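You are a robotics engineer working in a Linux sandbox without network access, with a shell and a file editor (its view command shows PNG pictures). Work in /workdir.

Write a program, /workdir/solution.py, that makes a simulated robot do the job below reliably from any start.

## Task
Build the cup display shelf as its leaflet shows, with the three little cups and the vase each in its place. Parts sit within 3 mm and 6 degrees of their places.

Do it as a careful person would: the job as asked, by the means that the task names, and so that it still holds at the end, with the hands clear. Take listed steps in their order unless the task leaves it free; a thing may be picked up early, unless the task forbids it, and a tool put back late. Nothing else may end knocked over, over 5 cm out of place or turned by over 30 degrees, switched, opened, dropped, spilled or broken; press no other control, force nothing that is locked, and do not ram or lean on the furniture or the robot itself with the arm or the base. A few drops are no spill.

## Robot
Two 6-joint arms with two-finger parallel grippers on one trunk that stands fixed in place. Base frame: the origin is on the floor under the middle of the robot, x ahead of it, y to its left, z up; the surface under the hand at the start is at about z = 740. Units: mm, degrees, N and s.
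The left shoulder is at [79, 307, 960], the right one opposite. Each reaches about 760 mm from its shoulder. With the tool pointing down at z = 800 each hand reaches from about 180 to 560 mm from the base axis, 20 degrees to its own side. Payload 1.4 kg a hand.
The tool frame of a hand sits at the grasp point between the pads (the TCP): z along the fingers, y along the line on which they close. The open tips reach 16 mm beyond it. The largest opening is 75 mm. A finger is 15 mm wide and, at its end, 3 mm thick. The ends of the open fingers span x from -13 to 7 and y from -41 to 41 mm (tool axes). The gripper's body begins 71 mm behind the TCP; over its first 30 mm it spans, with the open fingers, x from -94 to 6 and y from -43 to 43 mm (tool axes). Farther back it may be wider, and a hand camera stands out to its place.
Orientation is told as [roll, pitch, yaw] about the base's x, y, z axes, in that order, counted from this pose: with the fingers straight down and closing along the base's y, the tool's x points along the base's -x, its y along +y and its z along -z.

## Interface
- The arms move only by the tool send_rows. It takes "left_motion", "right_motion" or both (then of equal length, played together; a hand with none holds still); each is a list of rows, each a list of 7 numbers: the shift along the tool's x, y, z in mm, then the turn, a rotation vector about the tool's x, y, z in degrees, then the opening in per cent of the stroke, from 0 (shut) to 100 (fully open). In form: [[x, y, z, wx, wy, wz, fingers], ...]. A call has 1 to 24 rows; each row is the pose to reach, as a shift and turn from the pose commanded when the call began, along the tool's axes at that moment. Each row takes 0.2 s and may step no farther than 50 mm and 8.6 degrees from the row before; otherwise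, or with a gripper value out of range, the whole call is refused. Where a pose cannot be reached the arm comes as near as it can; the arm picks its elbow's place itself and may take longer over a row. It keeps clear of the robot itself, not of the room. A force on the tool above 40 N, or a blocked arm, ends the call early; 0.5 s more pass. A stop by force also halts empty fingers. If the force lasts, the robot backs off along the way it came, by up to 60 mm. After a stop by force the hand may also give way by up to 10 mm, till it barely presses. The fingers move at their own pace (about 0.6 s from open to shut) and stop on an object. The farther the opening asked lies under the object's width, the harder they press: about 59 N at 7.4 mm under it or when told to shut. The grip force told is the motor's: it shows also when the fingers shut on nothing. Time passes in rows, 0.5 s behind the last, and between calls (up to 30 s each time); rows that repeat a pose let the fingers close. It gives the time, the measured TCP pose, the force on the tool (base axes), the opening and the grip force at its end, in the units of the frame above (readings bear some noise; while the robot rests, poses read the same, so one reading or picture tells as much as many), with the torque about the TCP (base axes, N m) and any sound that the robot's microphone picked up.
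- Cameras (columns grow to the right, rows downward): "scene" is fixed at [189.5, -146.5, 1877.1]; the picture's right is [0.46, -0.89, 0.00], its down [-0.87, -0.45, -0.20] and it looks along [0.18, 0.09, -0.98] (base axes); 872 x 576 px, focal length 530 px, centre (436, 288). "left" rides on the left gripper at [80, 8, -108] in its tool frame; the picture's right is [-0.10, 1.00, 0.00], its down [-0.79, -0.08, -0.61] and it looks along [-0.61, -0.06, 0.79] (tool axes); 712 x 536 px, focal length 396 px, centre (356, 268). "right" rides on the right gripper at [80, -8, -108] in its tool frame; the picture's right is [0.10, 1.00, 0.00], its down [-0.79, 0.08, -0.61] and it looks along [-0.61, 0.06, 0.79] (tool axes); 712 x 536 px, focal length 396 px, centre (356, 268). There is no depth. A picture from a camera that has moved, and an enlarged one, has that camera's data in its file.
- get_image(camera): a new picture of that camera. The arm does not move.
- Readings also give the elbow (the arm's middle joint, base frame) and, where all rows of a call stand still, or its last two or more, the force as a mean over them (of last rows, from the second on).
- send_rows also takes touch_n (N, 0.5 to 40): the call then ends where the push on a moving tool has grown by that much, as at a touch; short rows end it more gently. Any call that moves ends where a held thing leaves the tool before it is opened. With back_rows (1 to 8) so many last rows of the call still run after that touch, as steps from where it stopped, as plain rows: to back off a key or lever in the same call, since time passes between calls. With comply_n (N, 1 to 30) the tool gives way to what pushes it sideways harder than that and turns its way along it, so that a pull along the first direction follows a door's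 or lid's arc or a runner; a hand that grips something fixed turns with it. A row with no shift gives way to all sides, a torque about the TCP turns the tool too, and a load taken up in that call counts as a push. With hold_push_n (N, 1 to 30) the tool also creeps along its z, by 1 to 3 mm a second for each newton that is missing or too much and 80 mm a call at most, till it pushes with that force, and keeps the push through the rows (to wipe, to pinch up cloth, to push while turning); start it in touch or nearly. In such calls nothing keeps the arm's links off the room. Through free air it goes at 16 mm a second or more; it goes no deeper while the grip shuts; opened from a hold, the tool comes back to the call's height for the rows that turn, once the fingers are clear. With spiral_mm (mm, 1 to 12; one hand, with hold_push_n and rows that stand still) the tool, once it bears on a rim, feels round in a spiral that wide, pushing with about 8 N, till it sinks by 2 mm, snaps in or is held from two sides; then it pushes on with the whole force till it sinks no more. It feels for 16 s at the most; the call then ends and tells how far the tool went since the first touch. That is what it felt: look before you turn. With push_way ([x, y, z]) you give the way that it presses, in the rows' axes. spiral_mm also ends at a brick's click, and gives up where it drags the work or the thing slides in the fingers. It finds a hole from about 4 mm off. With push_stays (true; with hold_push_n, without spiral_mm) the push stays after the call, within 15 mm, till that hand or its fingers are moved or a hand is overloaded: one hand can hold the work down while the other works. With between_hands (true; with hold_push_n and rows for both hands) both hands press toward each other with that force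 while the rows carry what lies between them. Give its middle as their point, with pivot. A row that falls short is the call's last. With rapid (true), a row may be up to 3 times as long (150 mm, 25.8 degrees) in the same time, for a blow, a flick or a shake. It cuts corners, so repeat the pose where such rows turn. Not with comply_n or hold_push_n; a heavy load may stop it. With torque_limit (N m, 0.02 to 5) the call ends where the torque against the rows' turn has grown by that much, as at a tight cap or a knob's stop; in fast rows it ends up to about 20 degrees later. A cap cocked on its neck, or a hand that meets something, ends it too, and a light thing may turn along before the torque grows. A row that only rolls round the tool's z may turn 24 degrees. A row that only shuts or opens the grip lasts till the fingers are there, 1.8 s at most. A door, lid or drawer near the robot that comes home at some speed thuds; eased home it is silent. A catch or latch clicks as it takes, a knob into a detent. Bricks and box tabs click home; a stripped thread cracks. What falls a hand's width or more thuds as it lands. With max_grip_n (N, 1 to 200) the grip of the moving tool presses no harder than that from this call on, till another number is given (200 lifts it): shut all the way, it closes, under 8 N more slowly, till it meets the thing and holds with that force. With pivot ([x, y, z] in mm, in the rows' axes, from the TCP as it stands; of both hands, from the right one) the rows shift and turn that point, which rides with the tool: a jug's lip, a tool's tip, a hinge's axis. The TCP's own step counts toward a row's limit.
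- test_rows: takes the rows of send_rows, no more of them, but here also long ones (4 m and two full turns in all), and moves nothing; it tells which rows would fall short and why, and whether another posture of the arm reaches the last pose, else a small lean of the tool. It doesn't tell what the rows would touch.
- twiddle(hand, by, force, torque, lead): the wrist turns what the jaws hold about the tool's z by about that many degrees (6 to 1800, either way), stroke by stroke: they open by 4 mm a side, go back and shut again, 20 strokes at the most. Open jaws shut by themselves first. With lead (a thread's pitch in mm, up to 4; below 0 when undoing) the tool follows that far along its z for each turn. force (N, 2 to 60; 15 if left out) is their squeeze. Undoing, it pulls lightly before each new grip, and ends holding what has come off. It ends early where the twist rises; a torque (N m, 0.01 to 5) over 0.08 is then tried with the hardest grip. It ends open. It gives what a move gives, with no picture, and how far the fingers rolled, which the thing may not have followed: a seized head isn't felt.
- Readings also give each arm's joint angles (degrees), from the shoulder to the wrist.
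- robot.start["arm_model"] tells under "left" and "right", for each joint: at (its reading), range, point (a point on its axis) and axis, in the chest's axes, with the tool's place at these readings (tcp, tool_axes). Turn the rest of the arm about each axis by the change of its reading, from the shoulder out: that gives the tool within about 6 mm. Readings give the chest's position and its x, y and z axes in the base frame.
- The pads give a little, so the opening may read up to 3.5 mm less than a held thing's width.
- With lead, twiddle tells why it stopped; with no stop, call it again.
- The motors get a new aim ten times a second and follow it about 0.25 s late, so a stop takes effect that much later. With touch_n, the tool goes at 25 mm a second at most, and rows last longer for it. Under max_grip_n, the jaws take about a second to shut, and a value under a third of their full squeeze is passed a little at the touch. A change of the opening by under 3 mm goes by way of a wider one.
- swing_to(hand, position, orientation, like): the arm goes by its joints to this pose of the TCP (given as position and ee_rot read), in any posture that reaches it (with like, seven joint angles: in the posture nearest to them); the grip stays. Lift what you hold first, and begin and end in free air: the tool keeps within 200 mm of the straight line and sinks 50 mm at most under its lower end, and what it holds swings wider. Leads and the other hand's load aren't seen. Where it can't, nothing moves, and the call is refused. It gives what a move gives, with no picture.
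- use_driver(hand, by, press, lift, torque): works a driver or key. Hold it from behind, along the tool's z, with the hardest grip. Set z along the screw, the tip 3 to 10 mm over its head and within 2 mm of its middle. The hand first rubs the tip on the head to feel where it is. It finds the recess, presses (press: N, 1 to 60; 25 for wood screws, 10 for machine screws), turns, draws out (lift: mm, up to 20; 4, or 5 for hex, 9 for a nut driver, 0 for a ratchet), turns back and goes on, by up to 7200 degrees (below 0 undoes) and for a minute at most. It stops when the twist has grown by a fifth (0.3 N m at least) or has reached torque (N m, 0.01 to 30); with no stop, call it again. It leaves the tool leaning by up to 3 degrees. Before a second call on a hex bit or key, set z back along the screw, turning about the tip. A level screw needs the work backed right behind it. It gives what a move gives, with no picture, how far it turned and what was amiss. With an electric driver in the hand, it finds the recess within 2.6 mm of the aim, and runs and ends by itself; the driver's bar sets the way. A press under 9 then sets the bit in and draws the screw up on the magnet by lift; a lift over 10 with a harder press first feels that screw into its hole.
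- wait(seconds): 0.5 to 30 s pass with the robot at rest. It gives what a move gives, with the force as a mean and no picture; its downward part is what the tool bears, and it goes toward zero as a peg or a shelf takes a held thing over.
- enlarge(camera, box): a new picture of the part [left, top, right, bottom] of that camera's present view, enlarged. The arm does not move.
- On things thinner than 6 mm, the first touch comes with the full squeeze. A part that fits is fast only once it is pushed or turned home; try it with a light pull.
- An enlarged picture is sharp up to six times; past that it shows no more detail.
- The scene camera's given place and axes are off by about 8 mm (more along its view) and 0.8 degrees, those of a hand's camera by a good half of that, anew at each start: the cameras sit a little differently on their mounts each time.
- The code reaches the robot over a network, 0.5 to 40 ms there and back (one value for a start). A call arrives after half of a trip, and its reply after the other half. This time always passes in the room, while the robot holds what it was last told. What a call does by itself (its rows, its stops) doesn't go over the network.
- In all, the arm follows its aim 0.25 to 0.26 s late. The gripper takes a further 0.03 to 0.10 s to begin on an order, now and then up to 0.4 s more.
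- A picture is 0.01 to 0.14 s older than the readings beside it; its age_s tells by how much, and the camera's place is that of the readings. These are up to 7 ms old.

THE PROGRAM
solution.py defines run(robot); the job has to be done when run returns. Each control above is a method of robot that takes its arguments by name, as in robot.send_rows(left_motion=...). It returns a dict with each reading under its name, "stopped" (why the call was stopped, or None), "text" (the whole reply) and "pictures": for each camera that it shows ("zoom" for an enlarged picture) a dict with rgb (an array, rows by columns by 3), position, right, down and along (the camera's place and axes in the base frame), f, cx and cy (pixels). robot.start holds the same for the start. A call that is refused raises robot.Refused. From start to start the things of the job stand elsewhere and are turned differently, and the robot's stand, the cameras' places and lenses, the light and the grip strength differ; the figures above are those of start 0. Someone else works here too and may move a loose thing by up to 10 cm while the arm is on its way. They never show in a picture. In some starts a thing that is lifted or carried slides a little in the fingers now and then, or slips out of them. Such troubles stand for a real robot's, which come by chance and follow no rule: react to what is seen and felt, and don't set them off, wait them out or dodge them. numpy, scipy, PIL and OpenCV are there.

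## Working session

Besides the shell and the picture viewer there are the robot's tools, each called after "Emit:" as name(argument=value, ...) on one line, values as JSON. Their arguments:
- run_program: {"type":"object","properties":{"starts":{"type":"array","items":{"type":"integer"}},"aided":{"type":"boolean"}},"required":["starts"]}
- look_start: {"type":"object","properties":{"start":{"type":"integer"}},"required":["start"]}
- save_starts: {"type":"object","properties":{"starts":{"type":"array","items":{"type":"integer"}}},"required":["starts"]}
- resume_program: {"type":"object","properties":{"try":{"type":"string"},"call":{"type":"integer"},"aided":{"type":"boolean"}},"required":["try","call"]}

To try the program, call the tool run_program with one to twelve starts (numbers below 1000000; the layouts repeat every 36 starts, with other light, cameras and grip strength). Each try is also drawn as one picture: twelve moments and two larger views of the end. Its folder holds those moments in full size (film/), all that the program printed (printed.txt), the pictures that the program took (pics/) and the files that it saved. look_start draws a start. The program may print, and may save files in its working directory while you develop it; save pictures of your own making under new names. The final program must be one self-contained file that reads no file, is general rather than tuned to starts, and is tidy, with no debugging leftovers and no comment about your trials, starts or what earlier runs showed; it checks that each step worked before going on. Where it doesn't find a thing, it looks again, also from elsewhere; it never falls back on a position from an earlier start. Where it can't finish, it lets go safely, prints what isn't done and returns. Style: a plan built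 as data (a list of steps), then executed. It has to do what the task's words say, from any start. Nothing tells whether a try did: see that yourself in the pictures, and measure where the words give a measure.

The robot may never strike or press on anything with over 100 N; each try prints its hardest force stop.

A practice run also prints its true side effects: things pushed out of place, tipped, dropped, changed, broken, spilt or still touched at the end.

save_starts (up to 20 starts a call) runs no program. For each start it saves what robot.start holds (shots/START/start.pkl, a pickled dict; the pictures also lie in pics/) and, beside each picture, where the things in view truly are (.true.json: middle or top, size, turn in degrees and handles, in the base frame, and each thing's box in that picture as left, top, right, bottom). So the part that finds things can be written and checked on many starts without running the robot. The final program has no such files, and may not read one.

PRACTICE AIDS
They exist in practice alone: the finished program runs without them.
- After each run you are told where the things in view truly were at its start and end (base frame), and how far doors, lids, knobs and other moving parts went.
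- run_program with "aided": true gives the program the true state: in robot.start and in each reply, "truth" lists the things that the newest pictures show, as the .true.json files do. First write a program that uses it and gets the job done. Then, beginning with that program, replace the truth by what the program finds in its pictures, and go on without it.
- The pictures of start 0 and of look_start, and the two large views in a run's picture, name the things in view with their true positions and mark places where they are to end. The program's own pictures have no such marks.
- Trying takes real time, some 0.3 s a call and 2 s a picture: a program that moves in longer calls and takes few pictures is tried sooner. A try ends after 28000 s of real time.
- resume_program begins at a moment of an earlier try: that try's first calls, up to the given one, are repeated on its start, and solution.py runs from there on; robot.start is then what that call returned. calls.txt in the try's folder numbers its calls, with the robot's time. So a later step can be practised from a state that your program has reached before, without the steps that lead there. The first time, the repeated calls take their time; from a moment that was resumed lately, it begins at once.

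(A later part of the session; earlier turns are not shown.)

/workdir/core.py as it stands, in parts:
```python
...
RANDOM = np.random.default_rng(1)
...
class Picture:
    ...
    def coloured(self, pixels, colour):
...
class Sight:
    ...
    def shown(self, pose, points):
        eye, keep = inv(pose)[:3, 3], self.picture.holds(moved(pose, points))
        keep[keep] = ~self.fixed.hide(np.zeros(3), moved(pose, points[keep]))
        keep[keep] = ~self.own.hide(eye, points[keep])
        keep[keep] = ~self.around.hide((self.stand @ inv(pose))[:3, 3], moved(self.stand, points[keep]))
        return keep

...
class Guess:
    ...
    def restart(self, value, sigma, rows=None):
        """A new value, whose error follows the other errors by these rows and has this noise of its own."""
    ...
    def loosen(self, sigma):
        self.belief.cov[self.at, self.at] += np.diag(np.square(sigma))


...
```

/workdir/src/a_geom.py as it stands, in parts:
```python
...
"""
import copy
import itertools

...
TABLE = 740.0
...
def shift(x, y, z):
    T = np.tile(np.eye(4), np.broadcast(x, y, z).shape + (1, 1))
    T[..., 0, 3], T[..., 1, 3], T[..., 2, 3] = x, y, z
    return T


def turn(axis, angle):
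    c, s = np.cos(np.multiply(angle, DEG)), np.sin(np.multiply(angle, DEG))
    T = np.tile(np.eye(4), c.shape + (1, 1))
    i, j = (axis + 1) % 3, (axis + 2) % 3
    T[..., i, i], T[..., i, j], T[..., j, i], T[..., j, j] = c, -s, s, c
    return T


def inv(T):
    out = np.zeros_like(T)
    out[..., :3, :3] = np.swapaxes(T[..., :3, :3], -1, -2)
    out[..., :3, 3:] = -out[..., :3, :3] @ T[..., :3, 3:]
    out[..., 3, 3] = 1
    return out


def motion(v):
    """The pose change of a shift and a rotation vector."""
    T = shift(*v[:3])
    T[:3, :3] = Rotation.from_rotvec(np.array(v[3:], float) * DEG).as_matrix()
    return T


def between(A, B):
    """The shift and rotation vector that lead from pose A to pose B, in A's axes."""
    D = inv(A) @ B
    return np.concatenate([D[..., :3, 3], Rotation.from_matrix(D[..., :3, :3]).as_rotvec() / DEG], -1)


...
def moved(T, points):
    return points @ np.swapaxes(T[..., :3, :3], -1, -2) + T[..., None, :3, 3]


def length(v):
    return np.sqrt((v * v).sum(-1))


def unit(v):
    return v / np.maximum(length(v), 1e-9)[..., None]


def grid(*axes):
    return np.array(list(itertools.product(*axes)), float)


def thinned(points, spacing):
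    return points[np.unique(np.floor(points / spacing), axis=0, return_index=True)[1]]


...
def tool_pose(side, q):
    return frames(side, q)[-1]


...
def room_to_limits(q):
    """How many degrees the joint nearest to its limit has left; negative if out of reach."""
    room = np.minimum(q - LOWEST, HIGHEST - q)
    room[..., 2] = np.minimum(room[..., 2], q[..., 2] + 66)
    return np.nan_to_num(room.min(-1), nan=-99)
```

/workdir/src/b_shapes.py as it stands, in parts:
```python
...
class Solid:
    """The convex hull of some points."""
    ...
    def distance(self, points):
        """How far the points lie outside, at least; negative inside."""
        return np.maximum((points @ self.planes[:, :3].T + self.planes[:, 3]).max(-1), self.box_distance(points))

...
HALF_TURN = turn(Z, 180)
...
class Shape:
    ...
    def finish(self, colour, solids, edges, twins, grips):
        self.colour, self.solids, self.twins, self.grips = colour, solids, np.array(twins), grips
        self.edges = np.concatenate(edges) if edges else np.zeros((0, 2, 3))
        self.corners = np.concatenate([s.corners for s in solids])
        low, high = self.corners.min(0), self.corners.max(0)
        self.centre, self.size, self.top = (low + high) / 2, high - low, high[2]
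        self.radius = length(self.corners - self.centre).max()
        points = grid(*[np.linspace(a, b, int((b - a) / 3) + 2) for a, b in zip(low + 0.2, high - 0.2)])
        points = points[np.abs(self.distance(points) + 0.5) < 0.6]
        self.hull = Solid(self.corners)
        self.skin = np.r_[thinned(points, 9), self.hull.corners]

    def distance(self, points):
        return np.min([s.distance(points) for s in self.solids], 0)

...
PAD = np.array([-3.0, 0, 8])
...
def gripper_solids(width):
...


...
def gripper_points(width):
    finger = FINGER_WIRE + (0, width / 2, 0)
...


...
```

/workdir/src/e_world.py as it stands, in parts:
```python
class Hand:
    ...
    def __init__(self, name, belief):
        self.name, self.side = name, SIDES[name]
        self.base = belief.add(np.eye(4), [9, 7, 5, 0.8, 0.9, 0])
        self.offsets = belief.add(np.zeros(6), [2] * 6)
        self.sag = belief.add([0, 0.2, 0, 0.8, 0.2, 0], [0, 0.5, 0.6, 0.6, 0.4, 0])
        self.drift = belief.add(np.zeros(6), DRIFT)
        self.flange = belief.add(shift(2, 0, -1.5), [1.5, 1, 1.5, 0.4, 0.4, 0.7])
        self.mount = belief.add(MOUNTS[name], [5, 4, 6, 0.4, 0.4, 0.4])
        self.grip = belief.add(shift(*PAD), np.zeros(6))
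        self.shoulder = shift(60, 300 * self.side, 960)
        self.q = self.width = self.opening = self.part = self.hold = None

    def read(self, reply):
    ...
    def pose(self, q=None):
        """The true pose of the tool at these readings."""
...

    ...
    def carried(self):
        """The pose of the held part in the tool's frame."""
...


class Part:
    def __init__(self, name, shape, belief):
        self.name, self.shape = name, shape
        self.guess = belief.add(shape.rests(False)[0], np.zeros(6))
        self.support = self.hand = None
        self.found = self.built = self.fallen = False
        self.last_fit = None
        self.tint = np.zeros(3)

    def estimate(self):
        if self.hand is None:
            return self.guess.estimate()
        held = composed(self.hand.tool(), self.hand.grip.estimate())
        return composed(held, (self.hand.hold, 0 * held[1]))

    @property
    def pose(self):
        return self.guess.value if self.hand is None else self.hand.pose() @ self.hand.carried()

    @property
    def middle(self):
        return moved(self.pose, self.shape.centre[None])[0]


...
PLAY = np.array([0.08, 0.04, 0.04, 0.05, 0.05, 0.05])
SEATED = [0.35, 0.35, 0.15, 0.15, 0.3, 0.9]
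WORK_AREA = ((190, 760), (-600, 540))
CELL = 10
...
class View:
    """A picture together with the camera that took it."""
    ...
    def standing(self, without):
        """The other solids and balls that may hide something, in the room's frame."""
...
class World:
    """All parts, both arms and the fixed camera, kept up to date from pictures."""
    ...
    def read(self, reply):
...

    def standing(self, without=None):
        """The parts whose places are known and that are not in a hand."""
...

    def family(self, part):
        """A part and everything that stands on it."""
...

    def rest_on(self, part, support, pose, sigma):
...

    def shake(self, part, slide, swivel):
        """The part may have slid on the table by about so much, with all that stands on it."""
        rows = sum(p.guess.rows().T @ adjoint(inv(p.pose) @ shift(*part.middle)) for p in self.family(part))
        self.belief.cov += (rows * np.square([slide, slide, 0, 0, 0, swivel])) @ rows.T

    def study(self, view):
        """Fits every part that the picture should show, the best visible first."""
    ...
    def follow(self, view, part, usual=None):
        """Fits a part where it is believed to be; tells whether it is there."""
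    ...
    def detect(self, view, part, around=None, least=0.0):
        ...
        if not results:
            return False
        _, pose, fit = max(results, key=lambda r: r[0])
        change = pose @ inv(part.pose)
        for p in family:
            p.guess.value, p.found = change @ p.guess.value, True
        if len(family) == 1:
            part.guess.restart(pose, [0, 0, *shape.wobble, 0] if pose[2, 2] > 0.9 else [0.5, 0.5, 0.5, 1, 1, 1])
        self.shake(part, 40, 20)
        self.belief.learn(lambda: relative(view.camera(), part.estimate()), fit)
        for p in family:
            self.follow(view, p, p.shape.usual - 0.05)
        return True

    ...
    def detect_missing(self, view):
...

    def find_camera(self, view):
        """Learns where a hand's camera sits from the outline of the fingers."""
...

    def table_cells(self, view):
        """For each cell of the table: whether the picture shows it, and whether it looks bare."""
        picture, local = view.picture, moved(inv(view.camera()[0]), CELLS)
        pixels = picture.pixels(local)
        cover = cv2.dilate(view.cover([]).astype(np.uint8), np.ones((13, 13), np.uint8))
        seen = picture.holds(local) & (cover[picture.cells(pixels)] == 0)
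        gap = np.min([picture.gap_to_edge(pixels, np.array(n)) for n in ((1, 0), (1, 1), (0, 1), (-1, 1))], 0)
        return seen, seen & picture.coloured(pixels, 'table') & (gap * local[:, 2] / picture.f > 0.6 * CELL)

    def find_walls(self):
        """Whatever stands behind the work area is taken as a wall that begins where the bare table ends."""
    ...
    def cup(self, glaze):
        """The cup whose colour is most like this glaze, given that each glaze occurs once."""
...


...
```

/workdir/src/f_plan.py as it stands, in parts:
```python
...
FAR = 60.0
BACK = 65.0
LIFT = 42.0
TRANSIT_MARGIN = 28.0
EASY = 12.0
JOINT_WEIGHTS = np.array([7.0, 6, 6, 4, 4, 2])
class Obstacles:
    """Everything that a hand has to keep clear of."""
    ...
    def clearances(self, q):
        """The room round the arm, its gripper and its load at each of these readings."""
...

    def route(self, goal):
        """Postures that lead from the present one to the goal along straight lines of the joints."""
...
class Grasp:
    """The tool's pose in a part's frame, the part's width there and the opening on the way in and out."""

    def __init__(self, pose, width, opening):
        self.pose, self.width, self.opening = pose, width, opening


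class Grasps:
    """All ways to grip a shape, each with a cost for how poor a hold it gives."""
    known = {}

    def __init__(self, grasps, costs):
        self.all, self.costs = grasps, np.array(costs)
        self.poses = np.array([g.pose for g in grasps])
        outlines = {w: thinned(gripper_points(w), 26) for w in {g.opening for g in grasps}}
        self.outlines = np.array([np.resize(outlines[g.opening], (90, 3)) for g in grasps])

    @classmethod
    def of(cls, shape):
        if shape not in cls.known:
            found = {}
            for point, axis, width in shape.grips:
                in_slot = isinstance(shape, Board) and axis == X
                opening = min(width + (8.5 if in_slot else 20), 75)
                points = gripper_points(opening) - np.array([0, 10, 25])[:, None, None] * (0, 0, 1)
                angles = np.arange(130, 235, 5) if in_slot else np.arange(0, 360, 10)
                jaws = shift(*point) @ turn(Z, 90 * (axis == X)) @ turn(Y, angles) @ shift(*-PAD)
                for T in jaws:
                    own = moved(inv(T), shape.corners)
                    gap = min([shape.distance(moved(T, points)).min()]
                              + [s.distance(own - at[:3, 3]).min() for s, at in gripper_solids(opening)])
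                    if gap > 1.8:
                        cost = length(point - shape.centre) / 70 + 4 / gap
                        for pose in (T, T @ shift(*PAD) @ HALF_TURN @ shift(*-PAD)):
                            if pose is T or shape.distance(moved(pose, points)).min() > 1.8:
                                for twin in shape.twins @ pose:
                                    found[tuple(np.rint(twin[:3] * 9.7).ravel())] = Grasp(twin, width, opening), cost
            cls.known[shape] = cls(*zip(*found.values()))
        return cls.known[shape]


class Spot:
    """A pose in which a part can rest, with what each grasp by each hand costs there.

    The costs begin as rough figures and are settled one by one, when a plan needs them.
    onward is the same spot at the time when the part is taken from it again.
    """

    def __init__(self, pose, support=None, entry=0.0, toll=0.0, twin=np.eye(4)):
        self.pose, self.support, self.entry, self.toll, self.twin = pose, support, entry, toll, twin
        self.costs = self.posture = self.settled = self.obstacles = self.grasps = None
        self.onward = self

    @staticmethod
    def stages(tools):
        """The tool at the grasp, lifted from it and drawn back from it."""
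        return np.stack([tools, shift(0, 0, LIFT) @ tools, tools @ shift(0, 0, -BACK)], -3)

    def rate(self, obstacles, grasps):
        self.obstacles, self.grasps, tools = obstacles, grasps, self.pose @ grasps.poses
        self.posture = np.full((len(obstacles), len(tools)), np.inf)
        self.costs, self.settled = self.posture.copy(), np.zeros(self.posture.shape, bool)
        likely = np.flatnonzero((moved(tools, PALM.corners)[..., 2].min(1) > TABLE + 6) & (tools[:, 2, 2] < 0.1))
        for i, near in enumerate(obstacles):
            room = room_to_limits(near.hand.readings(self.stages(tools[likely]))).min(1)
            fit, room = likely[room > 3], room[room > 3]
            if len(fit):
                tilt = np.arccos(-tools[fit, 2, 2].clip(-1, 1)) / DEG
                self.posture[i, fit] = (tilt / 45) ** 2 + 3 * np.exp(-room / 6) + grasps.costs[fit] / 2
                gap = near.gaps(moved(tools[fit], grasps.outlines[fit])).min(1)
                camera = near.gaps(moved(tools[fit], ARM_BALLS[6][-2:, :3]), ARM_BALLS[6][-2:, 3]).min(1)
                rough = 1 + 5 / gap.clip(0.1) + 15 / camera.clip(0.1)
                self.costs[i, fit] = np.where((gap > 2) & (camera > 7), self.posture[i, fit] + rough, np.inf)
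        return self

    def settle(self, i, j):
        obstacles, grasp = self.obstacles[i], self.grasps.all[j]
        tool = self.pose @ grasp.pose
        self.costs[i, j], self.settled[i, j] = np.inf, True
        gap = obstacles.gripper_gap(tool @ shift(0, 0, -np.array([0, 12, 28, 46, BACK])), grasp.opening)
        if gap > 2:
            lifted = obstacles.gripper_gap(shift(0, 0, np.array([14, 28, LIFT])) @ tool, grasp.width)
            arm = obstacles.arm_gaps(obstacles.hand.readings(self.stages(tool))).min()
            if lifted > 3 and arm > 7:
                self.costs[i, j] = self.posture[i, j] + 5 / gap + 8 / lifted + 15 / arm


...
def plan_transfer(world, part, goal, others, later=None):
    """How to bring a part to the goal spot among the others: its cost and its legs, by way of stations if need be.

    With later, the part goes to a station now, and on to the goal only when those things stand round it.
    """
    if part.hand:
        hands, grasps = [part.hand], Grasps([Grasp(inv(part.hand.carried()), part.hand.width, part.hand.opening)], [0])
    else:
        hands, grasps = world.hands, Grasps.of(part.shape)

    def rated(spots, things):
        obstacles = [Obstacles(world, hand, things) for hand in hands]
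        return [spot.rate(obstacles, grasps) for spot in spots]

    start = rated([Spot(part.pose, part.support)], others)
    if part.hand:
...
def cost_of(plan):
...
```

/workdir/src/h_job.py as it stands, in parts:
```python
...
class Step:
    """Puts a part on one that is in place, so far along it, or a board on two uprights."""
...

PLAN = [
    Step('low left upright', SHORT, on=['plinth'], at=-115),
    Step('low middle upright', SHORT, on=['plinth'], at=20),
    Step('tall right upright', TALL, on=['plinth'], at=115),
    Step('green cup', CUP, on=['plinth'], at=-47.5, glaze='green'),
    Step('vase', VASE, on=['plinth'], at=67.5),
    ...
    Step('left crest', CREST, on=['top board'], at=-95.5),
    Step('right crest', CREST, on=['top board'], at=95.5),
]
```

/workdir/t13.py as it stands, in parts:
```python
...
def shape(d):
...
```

```bash
cd /workdir
python - <<'E'
s=open('src/f_plan.py').read()
s=s.replace("BACK = 65.0\n","HOVER = 35.0\n")
s=s.replace('''    """The tool's pose in a part's frame, the part's width there and the opening on the way in and out."""

    def __init__(self, pose, width, opening):
        self.pose, self.width, self.opening = pose, width, opening
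''','''    """The tool's pose in a part's frame and the part's width there.

    opening: that of the fingers on their way in and out; depth: how far back they are clear of the part.
    """

    def __init__(self, pose, width, opening, depth):
        self.pose, self.width, self.opening, self.depth = pose, width, opening, depth
''')
s=s.replace('''        self.poses = np.array([g.pose for g in grasps])
''','''        self.poses, self.depths = np.array([g.pose for g in grasps]), np.array([g.depth for g in grasps])
''')
a=s.index('    @classmethod'); b=s.index('class Spot:')
s=s[:a]+'''    @classmethod
    def of(cls, shape):
        if shape not in cls.known:
            found, backs = {}, np.arange(0, 100, 5.0)
            tips = shift(0, 0, -backs)[:, None, :3, 3] + grid((-25, -8, 2), (-25, 0, 25), (16,)) - grid((22, 0, 0), [0] * 3, [0])[:, :1] * (0, 0, 1)
            for point, axis, width in shape.grips:
                in_slot = isinstance(shape, Board) and axis == X
                opening = min(width + (8.5 if in_slot else 20), 75)
                points = moved(shift(0, 0, -backs[:6:2]), gripper_points(opening))
                angles = np.arange(130, 235, 5) if in_slot else np.arange(0, 360, 10)
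                jaws = shift(*point) @ turn(Z, 90 * (axis == X)) @ turn(Y, angles)
                for T in np.r_[jaws, jaws @ HALF_TURN] @ shift(*-PAD):
                    key, own = tuple(np.rint(T[:3] * 9.7).ravel()), moved(inv(T), shape.corners)
                    if key in found or min(s.distance(own - at[:3, 3]).min() for s, at in gripper_solids(opening)) < 1.8:
                        continue
                    gap = shape.distance(moved(T, points)).min()
                    if gap > 1.8:
                        depth = backs[(shape.hull.distance(moved(T, tips)).min(1) > 5).argmax()]
                        cost = length(point - shape.centre) / 70 + 4 / gap + depth / 80
                        for twin in shape.twins @ T:
                            found[tuple(np.rint(twin[:3] * 9.7).ravel())] = Grasp(twin, width, opening, depth), cost
            cls.known[shape] = cls(*zip(*found.values()))
        return cls.known[shape]


'''+s[b:]
s=s.replace("tips = shift(0, 0, -backs)[:, None, :3, 3] + grid((-25, -8, 2), (-25, 0, 25), (16,)) - grid((22, 0, 0), [0] * 3, [0])[:, :1] * (0, 0, 1)","tips = moved(shift(0, 0, -backs), thinned(gripper_points(0), 8))")
s=s.replace('''    def stages(tools):
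        """The tool at the grasp, lifted from it and drawn back from it."""
        return np.stack([tools, shift(0, 0, LIFT) @ tools, tools @ shift(0, 0, -BACK)], -3)
''','''    def stages(tools, depths):
        """The tool at the grasp, lifted from it and drawn back from it."""
        return np.stack([tools, shift(0, 0, LIFT) @ tools, tools @ shift(0, 0, -depths - HOVER)], -3)
''')
s=s.replace("self.stages(tools[likely])","self.stages(tools[likely], grasps.depths[likely])")
s=s.replace("-np.array([0, 12, 28, 46, BACK])","-np.linspace(0, 1, 5) ** 1.3 * (grasp.depth + HOVER)")
s=s.replace("self.stages(tool))","self.stages(tool, grasp.depth))")
s=s.replace('''        hands, grasps = [part.hand], Grasps([Grasp(inv(part.hand.carried()), part.hand.width, part.hand.opening)], [0])
''','''        hands, grasps = [part.hand], Grasps([copy.copy(part.hand.grasp)], [0])
        grasps.all[0].pose = grasps.poses[0] = inv(part.hand.carried())
''')
s=s.replace("def __init__(self, pose, support=None, entry=0.0, toll=0.0, twin=np.eye(4)):\n        self.pose, self.support, self.entry, self.toll, self.twin = pose, support, entry, toll, twin",
"def __init__(self, pose, support=None, entry=0.0, toll=0.0, twin=None):\n        self.pose, self.support, self.entry, self.toll, self.twin = pose, support, entry, toll, twin")
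s+='''

def viewpoint(world, hand, target, distance, used=()):
    """The cost and the readings of a good posture for looking at a point, away from the camera places used."""
    count = 1500
    bearing, slope = RANDOM.uniform(-130, 130, count), RANDOM.uniform(35, 85, count)
    far, roll = distance * RANDOM.uniform(0.7, 1.25, count), RANDOM.uniform(-50, 50, count)
    cameras = shift(*target) @ turn(Z, bearing - 90) @ turn(X, -90 - slope) @ shift(0, 0, -far) @ turn(Z, roll) @ turn(X, -8)
    q = hand.readings(cameras @ inv(hand.mount.value))
    costs = ((slope - 60) / 15) ** 2 + (5 * np.log(far / distance)) ** 2 + (bearing / 70) ** 2 + (roll / 50) ** 2
    for place in used:
        costs += 6 * np.exp(-length(cameras[:, :3, 3] - place) / (0.3 * distance))
    obstacles = Obstacles(world, hand, world.standing())
    order = np.argsort(costs)
    order = order[room_to_limits(q[order]) > 6][:60]
    order = order[obstacles.clearances(q[order]) > 40] if len(order) else order
    return (costs[order[0]], q[order[0]]) if len(order) else (np.inf, None)
'''
open('src/f_plan.py','w').write(s)
s=open('src/e_world.py').read()
s=s.replace("self.q = self.width = self.opening = self.part = self.hold = None","self.q = self.width = self.part = self.grasp = self.hold = None")
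s=s.replace('''        self.shake(part, 40, 20)
''','''        part.tint = np.zeros(3)
        self.shake(part, 40, 0 if shape.profile is not None and abs(pose[2, 2]) > 0.9 else 20)
''')
s=s.replace('''    def shake(self''','''    def take(self, hand, part, grasp):
        """The fingers have shut on a part: they square it between them, but leave it free to lie off along the pads."""
        pads = part.pose @ grasp.pose @ shift(*PAD)
        off = between(pads, hand.pose() @ shift(*PAD)) * (1, 0, 1, 0, 1, 0)
        hand.grip.restart(shift(*PAD), GRIPPED)
        hand.part, hand.grasp, hand.hold = part, grasp, inv(grasp.pose @ shift(*PAD) @ motion(off))
        if part.support:
            self.shake(part.support, 0.8, 0.4)
        part.hand, part.support, part.built = hand, None, False

    def leave(self, part, support, pose, sigma):
        part.hand.part = part.hand = None
        self.rest_on(part, support, pose, sigma)

    def lose(self, part):
        if part.hand:
            self.leave(part, None, part.pose, np.zeros(6))
        for lost in self.family(part):
            lost.found = False
        part.support, part.built, part.fallen = None, False, part.shape.falls != []

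    def shake(self''')
s=s.replace('''SEATED = [''','''GRIPPED = [1.2, 0.5, 1.2, 0.8, 2, 0.8]
SEATED = [''')
s=s.replace('''        part.hand.part = part.hand = None
''','''        hand = part.hand
        hand.part = part.hand = None
''')
open('src/e_world.py','w').write(s)
E
cat > src/g_arm.py <<'E'


# ---------------------------------------------------------------- moving an arm

FRICTION = np.array([0.3, 1.25, 0.75, 0.6, 0.6, 0.8])
SHIVER = (1, 1, -1, 1, -1, 1)
BRISK, GENTLE = 1.8, 1.35


class Setback(Exception):
    """Something did not go as planned; the step is taken up anew from what is seen."""


class Arm:
    """Drives a hand.  Its joints stick within a degree or so of their aim.

    On the way the aim therefore leads by that much, and for an exact place the aim shivers round it,
    less and less, till the joints lie in the middle.
    """

    def __init__(self, robot, world, hand):
        self.robot, self.world, self.hand = robot, world, hand
        self.aim, self.opening = hand.q.copy(), 75.0
        self.droop = np.array([0.08, 0.2, 0.35, -0.1, 0, -0.08])
        self.friction = FRICTION.copy()

    def send(self, path, **options):
        """Aims at these readings, one after the other."""
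        side, path = self.hand.side, np.r_[[self.aim], path - self.droop]
        poses = tool_pose(side, path)
        steps = between(poses[:-1], poses[1:])
        counts = np.maximum(length(steps[:, :3]) / 45, length(steps[:, 3:]) / 7.2).astype(int) + 1
        path = np.concatenate([np.linspace(a, b, n + 1)[1:] for a, b, n in zip(path, path[1:], counts)])
        for aims in np.array_split(path, (len(path) + 23) // 24):
            rows = np.c_[between(tool_pose(side, self.aim), tool_pose(side, aims)), np.full(len(aims), self.opening / 0.75)]
            reply = self.robot.send_rows(**{self.hand.name + '_motion': rows.tolist()}, **options)
            self.world.read(reply)
            self.aim = aims[-1]
            if reply['stopped']:
                self.anchor(reply)
                raise Setback(reply['stopped'])

    def anchor(self, reply):
        """After a stop the aim is not known, so it is set to where the arm is."""
        name = self.hand.name
        self.aim = self.hand.q.copy()
        try:
            self.world.read(self.robot.swing_to(hand=name, position=reply[name + '_position'],
                                                orientation=reply[name + '_ee_rot'], like=reply[name + '_joint angles']))
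        except self.robot.Refused:
            pass

    def led(self, path):
        """The rows that make the joints follow a path of readings and stop at its end."""
        lead = (np.diff(path, axis=0) * len(path) / 0.4).clip(-self.friction, self.friction)
        return np.r_[path[1:] + lead, [path[-1] + lead[-1]] * 2]

    def travel(self, goal):
        """Goes to these readings along a path that keeps clear of everything."""
        vias = Obstacles(self.world, self.hand, self.world.standing()).route(goal)
        if vias is None:
            raise Setback('no free path')
        legs = []
        for a, b in zip([self.hand.q] + vias, vias):
            share = np.linspace(0, 1, int(length((b - a) * JOINT_WEIGHTS) / 28) + 4)[:, None]
            legs.append(self.led(a + (b - a) * (share - 0.1 * np.sin(2 * np.pi * share))))
        self.send(np.concatenate(legs + [[goal]]))

    def readings(self, tools):
        q = self.hand.readings(tools)
        if room_to_limits(np.atleast_2d(q)).min() < 0.5:
            raise Setback('out of reach')
        return q

    def slide(self, tool):
        """Goes straight to a pose of the tool."""
        start = self.hand.pose()
        way = between(start, tool)
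        shares = np.linspace(0, 1, int(max(length(way[:3]) / 5, length(way[3:]) / 2)) + 3)
        path = self.readings(np.array([start @ motion(way * share) for share in shares]))
        self.send(np.r_[self.led(path), path[-1:]])

    def shiver(self, tool, strength=GENTLE, free=True):
        """Eases over a short way to a pose of the tool; in free air it also learns how far the joints droop."""
        start, goal = self.hand.q, self.readings(tool)
        k = np.arange(22)[:, None]
        swing = np.where(k // 2 % 2, 1, -1) * (strength + (0.9 - strength) * k / 21) * self.friction * SHIVER
        self.send(np.r_[start + (goal - start) * ((k + 1) / 13).clip(max=1) + swing, [goal]])
        if free:
            self.droop += 0.6 * (self.hand.q - goal).clip(-0.5, 0.5)

    def ease(self, tool):
        if length(between(self.hand.pose(), tool)[:3]) > 12:
            self.slide(tool @ shift(*3 * unit((inv(tool) @ self.hand.pose())[:3, 3])))
        self.shiver(tool)

    def jaws(self, opening, **options):
        self.opening = opening
        self.send(np.array([self.aim + self.droop] * 2), **options)
E
python - <<'E'
s=open('/workdir/src/h_job.py').read()
s=s[:s.index("PLAN = [")]+s[s.index("PLAN = ["):s.index("]\n",s.index("Step('right crest'")+60)+2]
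s+='''
SURVEY = [(330, 400), (560, 380), (560, 90), (330, 90)]
PARKED = np.array([60.0, -10, 10, -15, 0, 0])
FEELING = [(0, 0), (0, 0), (1.3, 0), (-1.3, 0), (0, 1.3), (0, -1.3)]
TRIES = 9


class Imagined:
    """A part where it will be."""

    def __init__(self, shape, pose):
        self.shape, self.pose = shape, pose


class Builder:
    def __init__(self, robot):
        self.robot, self.world = robot, World(robot.start)
        self.arms = {hand: Arm(robot, self.world, hand) for hand in self.world.hands}
        self.placed = {'plinth': self.world.plinth}

    # ------------------------------------------------------------ looking

    def look(self, hand=None):
        world, name = self.world, hand.name if hand else 'scene'
        view = View(world, self.robot.get_image(camera=name)['pictures'][name], hand)
        if hand and hand.width > 70:
            world.find_camera(view)
        world.study(view)
        world.detect_missing(view)
        world.map_table(view)
        return view

    def look_at(self, target, distance, used, hands=None):
        """Looks at a point with a free hand, from a place that differs from the ones used."""
        hands = hands or [hand for hand in self.world.hands if not hand.part]
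        (_, q), hand = min(((viewpoint(self.world, hand, target, distance, used), hand) for hand in hands),
                           key=lambda choice: choice[0][0] + 2 * self.parked(choice[1]))
        if q is not None:
            used.append((hand.pose(q) @ hand.mount.value)[:3, 3])
            with contextlib.suppress(Setback):
                self.go(hand, q, 75)
                self.look(hand)

    def survey(self):
        world, used = self.world, []
        for hand in world.hands:
            self.park(hand)
        self.look()
        for hand in world.hands:
            for x, y in SURVEY:
                self.look_at((x, y * hand.side, TABLE), 420, used, [hand])
        if any(part.found for part in world.parts):
            world.find_walls()
        self.search(world.parts)

    def search(self, parts, near=None):
        """Looks round a place and then over the whole table, till these parts are found."""
        used = []
        targets = [((*near[:2], TABLE), far) for far in (330, 260, 400)] if near is not None else []
        targets += [((x, y, TABLE), far) for far in (300, 380) for y in (-450, -270, -90, 90, 270, 450) for x in (320, 540)]
        for target, far in targets:
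            if not all(part.found for part in parts):
                self.look_at(target, far, used)

    def sighted(self, part):
        """Whether a part shows where it is believed to be, if need be from other sides."""
        used = []
        for far in (230, 280, 200):
            if part.found and not part.shown():
                self.look_at(part.middle, far, used)
        return part.found and part.shown()

    # ------------------------------------------------------------ moving

    def parked(self, hand):
        return np.abs(hand.q - PARKED * (hand.side, 1, 1, 1, 1, 1)).max() < 5

    def park(self, hand):
        if not self.parked(hand):
            self.arms[hand].travel(PARKED * (hand.side, 1, 1, 1, 1, 1))

    def go(self, hand, q, opening=None):
        """Takes a hand through free air, once the other has made way."""
        for other in self.world.hands:
            if other is not hand:
                self.park(other)
        if opening:
            self.arms[hand].opening = opening
        self.arms[hand].travel(q)

    def pick(self, part, hand, grasp):
        world, arm, planned = self.world, self.arms[hand], part.pose

        def tool(back):
            return part.pose @ grasp.pose @ shift(0, 0, -back)

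        self.go(hand, arm.readings(tool(grasp.depth + HOVER)), grasp.opening)
        arm.shiver(tool(grasp.depth + HOVER), BRISK)
        for back in (grasp.depth, 0):
            self.look(hand)
            if not part.shown():
                arm.slide(hand.pose() @ shift(0, 0, -HOVER * (back == 0)))
                if not self.sighted(part):
                    world.lose(part)
                raise Setback('it does not show where it was')
            change = between(planned, part.pose)
            if length(change[:3]) > 12 or length(change[3:]) > 8:
                arm.slide(hand.pose() @ shift(0, 0, -HOVER * (back == 0)))
                raise Setback('it lies elsewhere')
            arm.ease(tool(back))
        for _ in range(2):
            if length(between(tool(0), hand.pose())[:3]) > 1.6:
                arm.shiver(tool(0), free=False)
        arm.jaws(0, max_grip_n=part.shape.squeeze)
        if not -4.5 < hand.width - grasp.width < 2.5:
            width = hand.width
            self.back_off(hand, grasp)
            world.shake(part.support or part, 4, 4)
            raise Setback(f'the fingers shut at {width:.0f} mm')
        world.take(hand, part, grasp)
        start = hand.pose()
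        if part.shape.tenon:
            arm.shiver(shift(0, 0, 8) @ start, free=False)
        arm.slide(shift(0, 0, LIFT) @ start)
        self.inspect(hand)

    def back_off(self, hand, grasp):
        """Opens the fingers and draws them off a part."""
        arm, start = self.arms[hand], hand.pose()
        arm.jaws(grasp.opening, max_grip_n=200)
        arm.shiver(start @ shift(0, 0, -8), free=False)
        arm.slide(start @ shift(0, 0, -grasp.depth - HOVER))

    def inspect(self, hand):
        """Sees how the part lies in the fingers, in which it may have slid."""
        part = hand.part
        if hand.width < 0.5 * hand.grasp.width:
            self.world.lose(part)
            raise Setback('it has slipped out')
        hand.grip.loosen([0.25, 0.05, 0.25, 0.1, 0.5, 0.1])
        view = self.look(hand)
        for slide in (1, 3):
            if not part.shown():
                hand.grip.loosen(np.array([2.5, 0.3, 2.5, 0.6, 5, 0.6]) * slide)
                self.world.follow(view, part, part.shape.usual - 0.1)

    def put(self, part, spot, goal):
        """Sets the held part down at a spot; goal() tells that spot's pose as it is known at the time."""
        world, hand = self.world, part.hand
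        arm, twin = self.arms[hand], np.eye(4) if spot.twin is None else spot.twin

        def tool(up, aside=(0, 0)):
            return shift(0, 0, up) @ goal() @ shift(*aside, 0) @ twin @ inv(hand.carried())

        def miss(up=0.0):
            """How far the part's corners lie off to the side at most, and how far too high on average."""
            off = moved(part.pose, part.shape.keys) - moved(goal() @ twin, part.shape.keys)
            return length(off[:, :2]).max(), off[:, 2].mean() - up

        self.go(hand, arm.readings(tool(LIFT)))
        arm.shiver(tool(LIFT), BRISK)
        self.inspect(hand)
        above = spot.entry + 3.5
        for aside in FEELING:
            for _ in range(4):
                arm.ease(tool(above))
                self.inspect(hand)
                side, high = miss(above)
                if side < 1.0 and abs(high) < 2 or not spot.support and side < 4:
                    break
            if not spot.entry:
                break
            arm.shiver(tool(spot.entry - 5.5, aside), free=False)
            world.shake(spot.support, 0.4, 0.2)
            if miss()[1] < spot.entry - 2.5:
                break
        else:
            arm.slide(tool(LIFT))
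            raise Setback('it does not go in')
        for depth in (2, 4, 7):
            arm.shiver(tool(-depth), free=False)
            if spot.support:
                world.shake(spot.support, 0.4, 0.2)
            self.inspect(hand)
            if 1.0 - depth < miss()[1] < 1.2:
                break
        if miss()[1] > 3:
            arm.shiver(shift(0, 0, 10) @ hand.pose(), free=False)
            arm.slide(tool(LIFT))
            raise Setback('it does not go home')
        off = between(goal(), part.pose @ inv(twin))
        if spot.entry:
            world.leave(part, spot.support, goal(), SEATED)
        else:
            turned = part.shape.profile is not None and goal()[2, 2] > 0.9
            level = shift(*part.pose[:2, 3] - goal()[:2, 3], 0) @ goal()
            world.leave(part, spot.support, level, [1, 1, 0.1, 0.1, 0.1, 0] if turned else [1, 1, 0.5, 0.7, 0.7, 1.5])
        self.back_off(hand, hand.grasp)
        self.look(hand)

    # ------------------------------------------------------------ the steps

    def candidates(self, step):
        if step.glaze:
            return [self.world.cup(step.glaze)]
        parts = [p for p in self.world.parts if p.shape is step.shape and not p.built]
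        return [p for p in parts if p.hand] or parts

    def transfer(self, part, leg, goal=None):
        """Carries out one leg of a plan."""
        hand, grasp, _, spot = leg
        local = inv(spot.support.pose) @ spot.pose if spot.support else spot.pose
        if not part.hand:
            self.pick(part, hand, grasp)
        self.put(part, spot, goal or (lambda: spot.support.pose @ local if spot.support else local))

    def think_ahead(self):
        """Plays the steps through in the mind, and fetches now whatever the growing shelf would shut in."""
        world = self.world
        placed, later = dict(self.placed), world.standing()
        for step in PLAN:
            goal = step.goal(placed)
            parts = [p for p in self.candidates(step) if p in later]
            if parts:
                plans = {p: plan_transfer(world, p, goal, [t for t in later if t is not p]) for p in parts}
                part = min(parts, key=lambda p: cost_of(plans[p]))
                later.remove(part)
                for _ in range(4 if cost_of(plans[part]) > EASY else 0):
                    early = plan_transfer(world, part, goal, world.standing(part), later)
                    if not early or early[0] > cost_of(plans[part]) - 1:
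                        break
                    try:
                        self.transfer(part, early[1][0])
                    except Setback as setback:
                        self.recover(step, setback)
                    plans[part] = plan_transfer(world, part, goal, later)
            placed[step.name] = Imagined(step.shape, goal.pose)
            later.append(placed[step.name])

    def in_place(self, step, part):
        off = between(step.goal(self.placed).pose, part.pose)
        return length(off[:3]) < 2 and length(off[3:5]) < 4 and (abs(off[5]) < 4 or step.shape.profile is not None)

    def recover(self, step, setback):
        print(f'{step.name}: {setback}')
        for hand in self.world.hands:
            if hand.part and hand.width < 0.5 * hand.grasp.width:
                self.world.lose(hand.part)
        for part in self.world.parts:
            if not part.found and part.support is None:
                self.search([part], part.middle)

    def do(self, step):
        """Carries out a step; tells whether its part is seen in its place."""
        world = self.world
        for _ in range(TRIES):
            try:
                goal = step.goal(self.placed)
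                plans = {p: plan_transfer(world, p, goal, world.standing(p)) for p in self.candidates(step) if p.found}
                part = min(plans, key=lambda p: cost_of(plans[p]), default=None)
                if not part or not plans[part]:
                    raise Setback('no way to grip it' if part else 'it is not to be seen')
                for leg in plans[part][1]:
                    final = leg[3].twin is not None
                    self.transfer(part, leg, (lambda: step.goal(self.placed).pose) if final else None)
                    if not self.sighted(part):
                        world.lose(part)
                        raise Setback('it has not stayed where it was put')
                    if final and self.in_place(step, part):
                        part.built, self.placed[step.name] = True, part
                        return True
            except Setback as setback:
                self.recover(step, setback)
        return False

    def finish(self):
        for hand in self.world.hands:
            with contextlib.suppress(Setback):
                self.park(hand)


def run(robot):
    builder = Builder(robot)
    builder.survey()
    builder.think_ahead()
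    for step in PLAN:
        if not builder.do(step):
            break
    builder.finish()
    missing = [step.name for step in PLAN if step.name not in builder.placed]
    print('Not done: ' + ', '.join(missing) if missing else 'The shelf is built.')
'''
open('/workdir/src/h_job.py','w').write(s)
s=open('/workdir/src/a_geom.py').read()
s=s.replace("import copy\n","import contextlib\nimport copy\n")
open('/workdir/src/a_geom.py','w').write(s)
s=open('/workdir/src/e_world.py').read()
s=s.replace('''    @property
    def middle(self):''','''    def shown(self):
        """Whether the last picture showed it where it is believed to be."""
        return self.found and self.last_fit is not None and self.last_fit.good

    @property
    def middle(self):''')
s=s.replace('''    def table_cells(self, view):
        """For each cell of the table: whether the picture shows it, and whether it looks bare."""''','''    def map_table(self, view):
        """Counts for each cell of the table how often it was in view, and how often it looked bare."""''')
s=s.replace('''        return seen, seen & picture.coloured(pixels, 'table') & (gap * local[:, 2] / picture.f > 0.6 * CELL)
''','''        self.seen += seen
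        self.bare += seen & picture.coloured(pixels, 'table') & (gap * local[:, 2] / picture.f > 0.6 * CELL)
''')
open('/workdir/src/e_world.py','w').write(s)
s=open('/workdir/src/b_shapes.py').read()
s=s.replace('''        self.hull = Solid(self.corners)
''','''        self.hull = Solid(self.corners)
        self.keys = np.zeros((1, 3))
''')
open('/workdir/src/b_shapes.py','w').write(s)
E
grep -n "keys" src/*.py | head
```

```text
Traceback (most recent call last):
  File "<stdin>", line 2, in <module>
ValueError: substring not found
```

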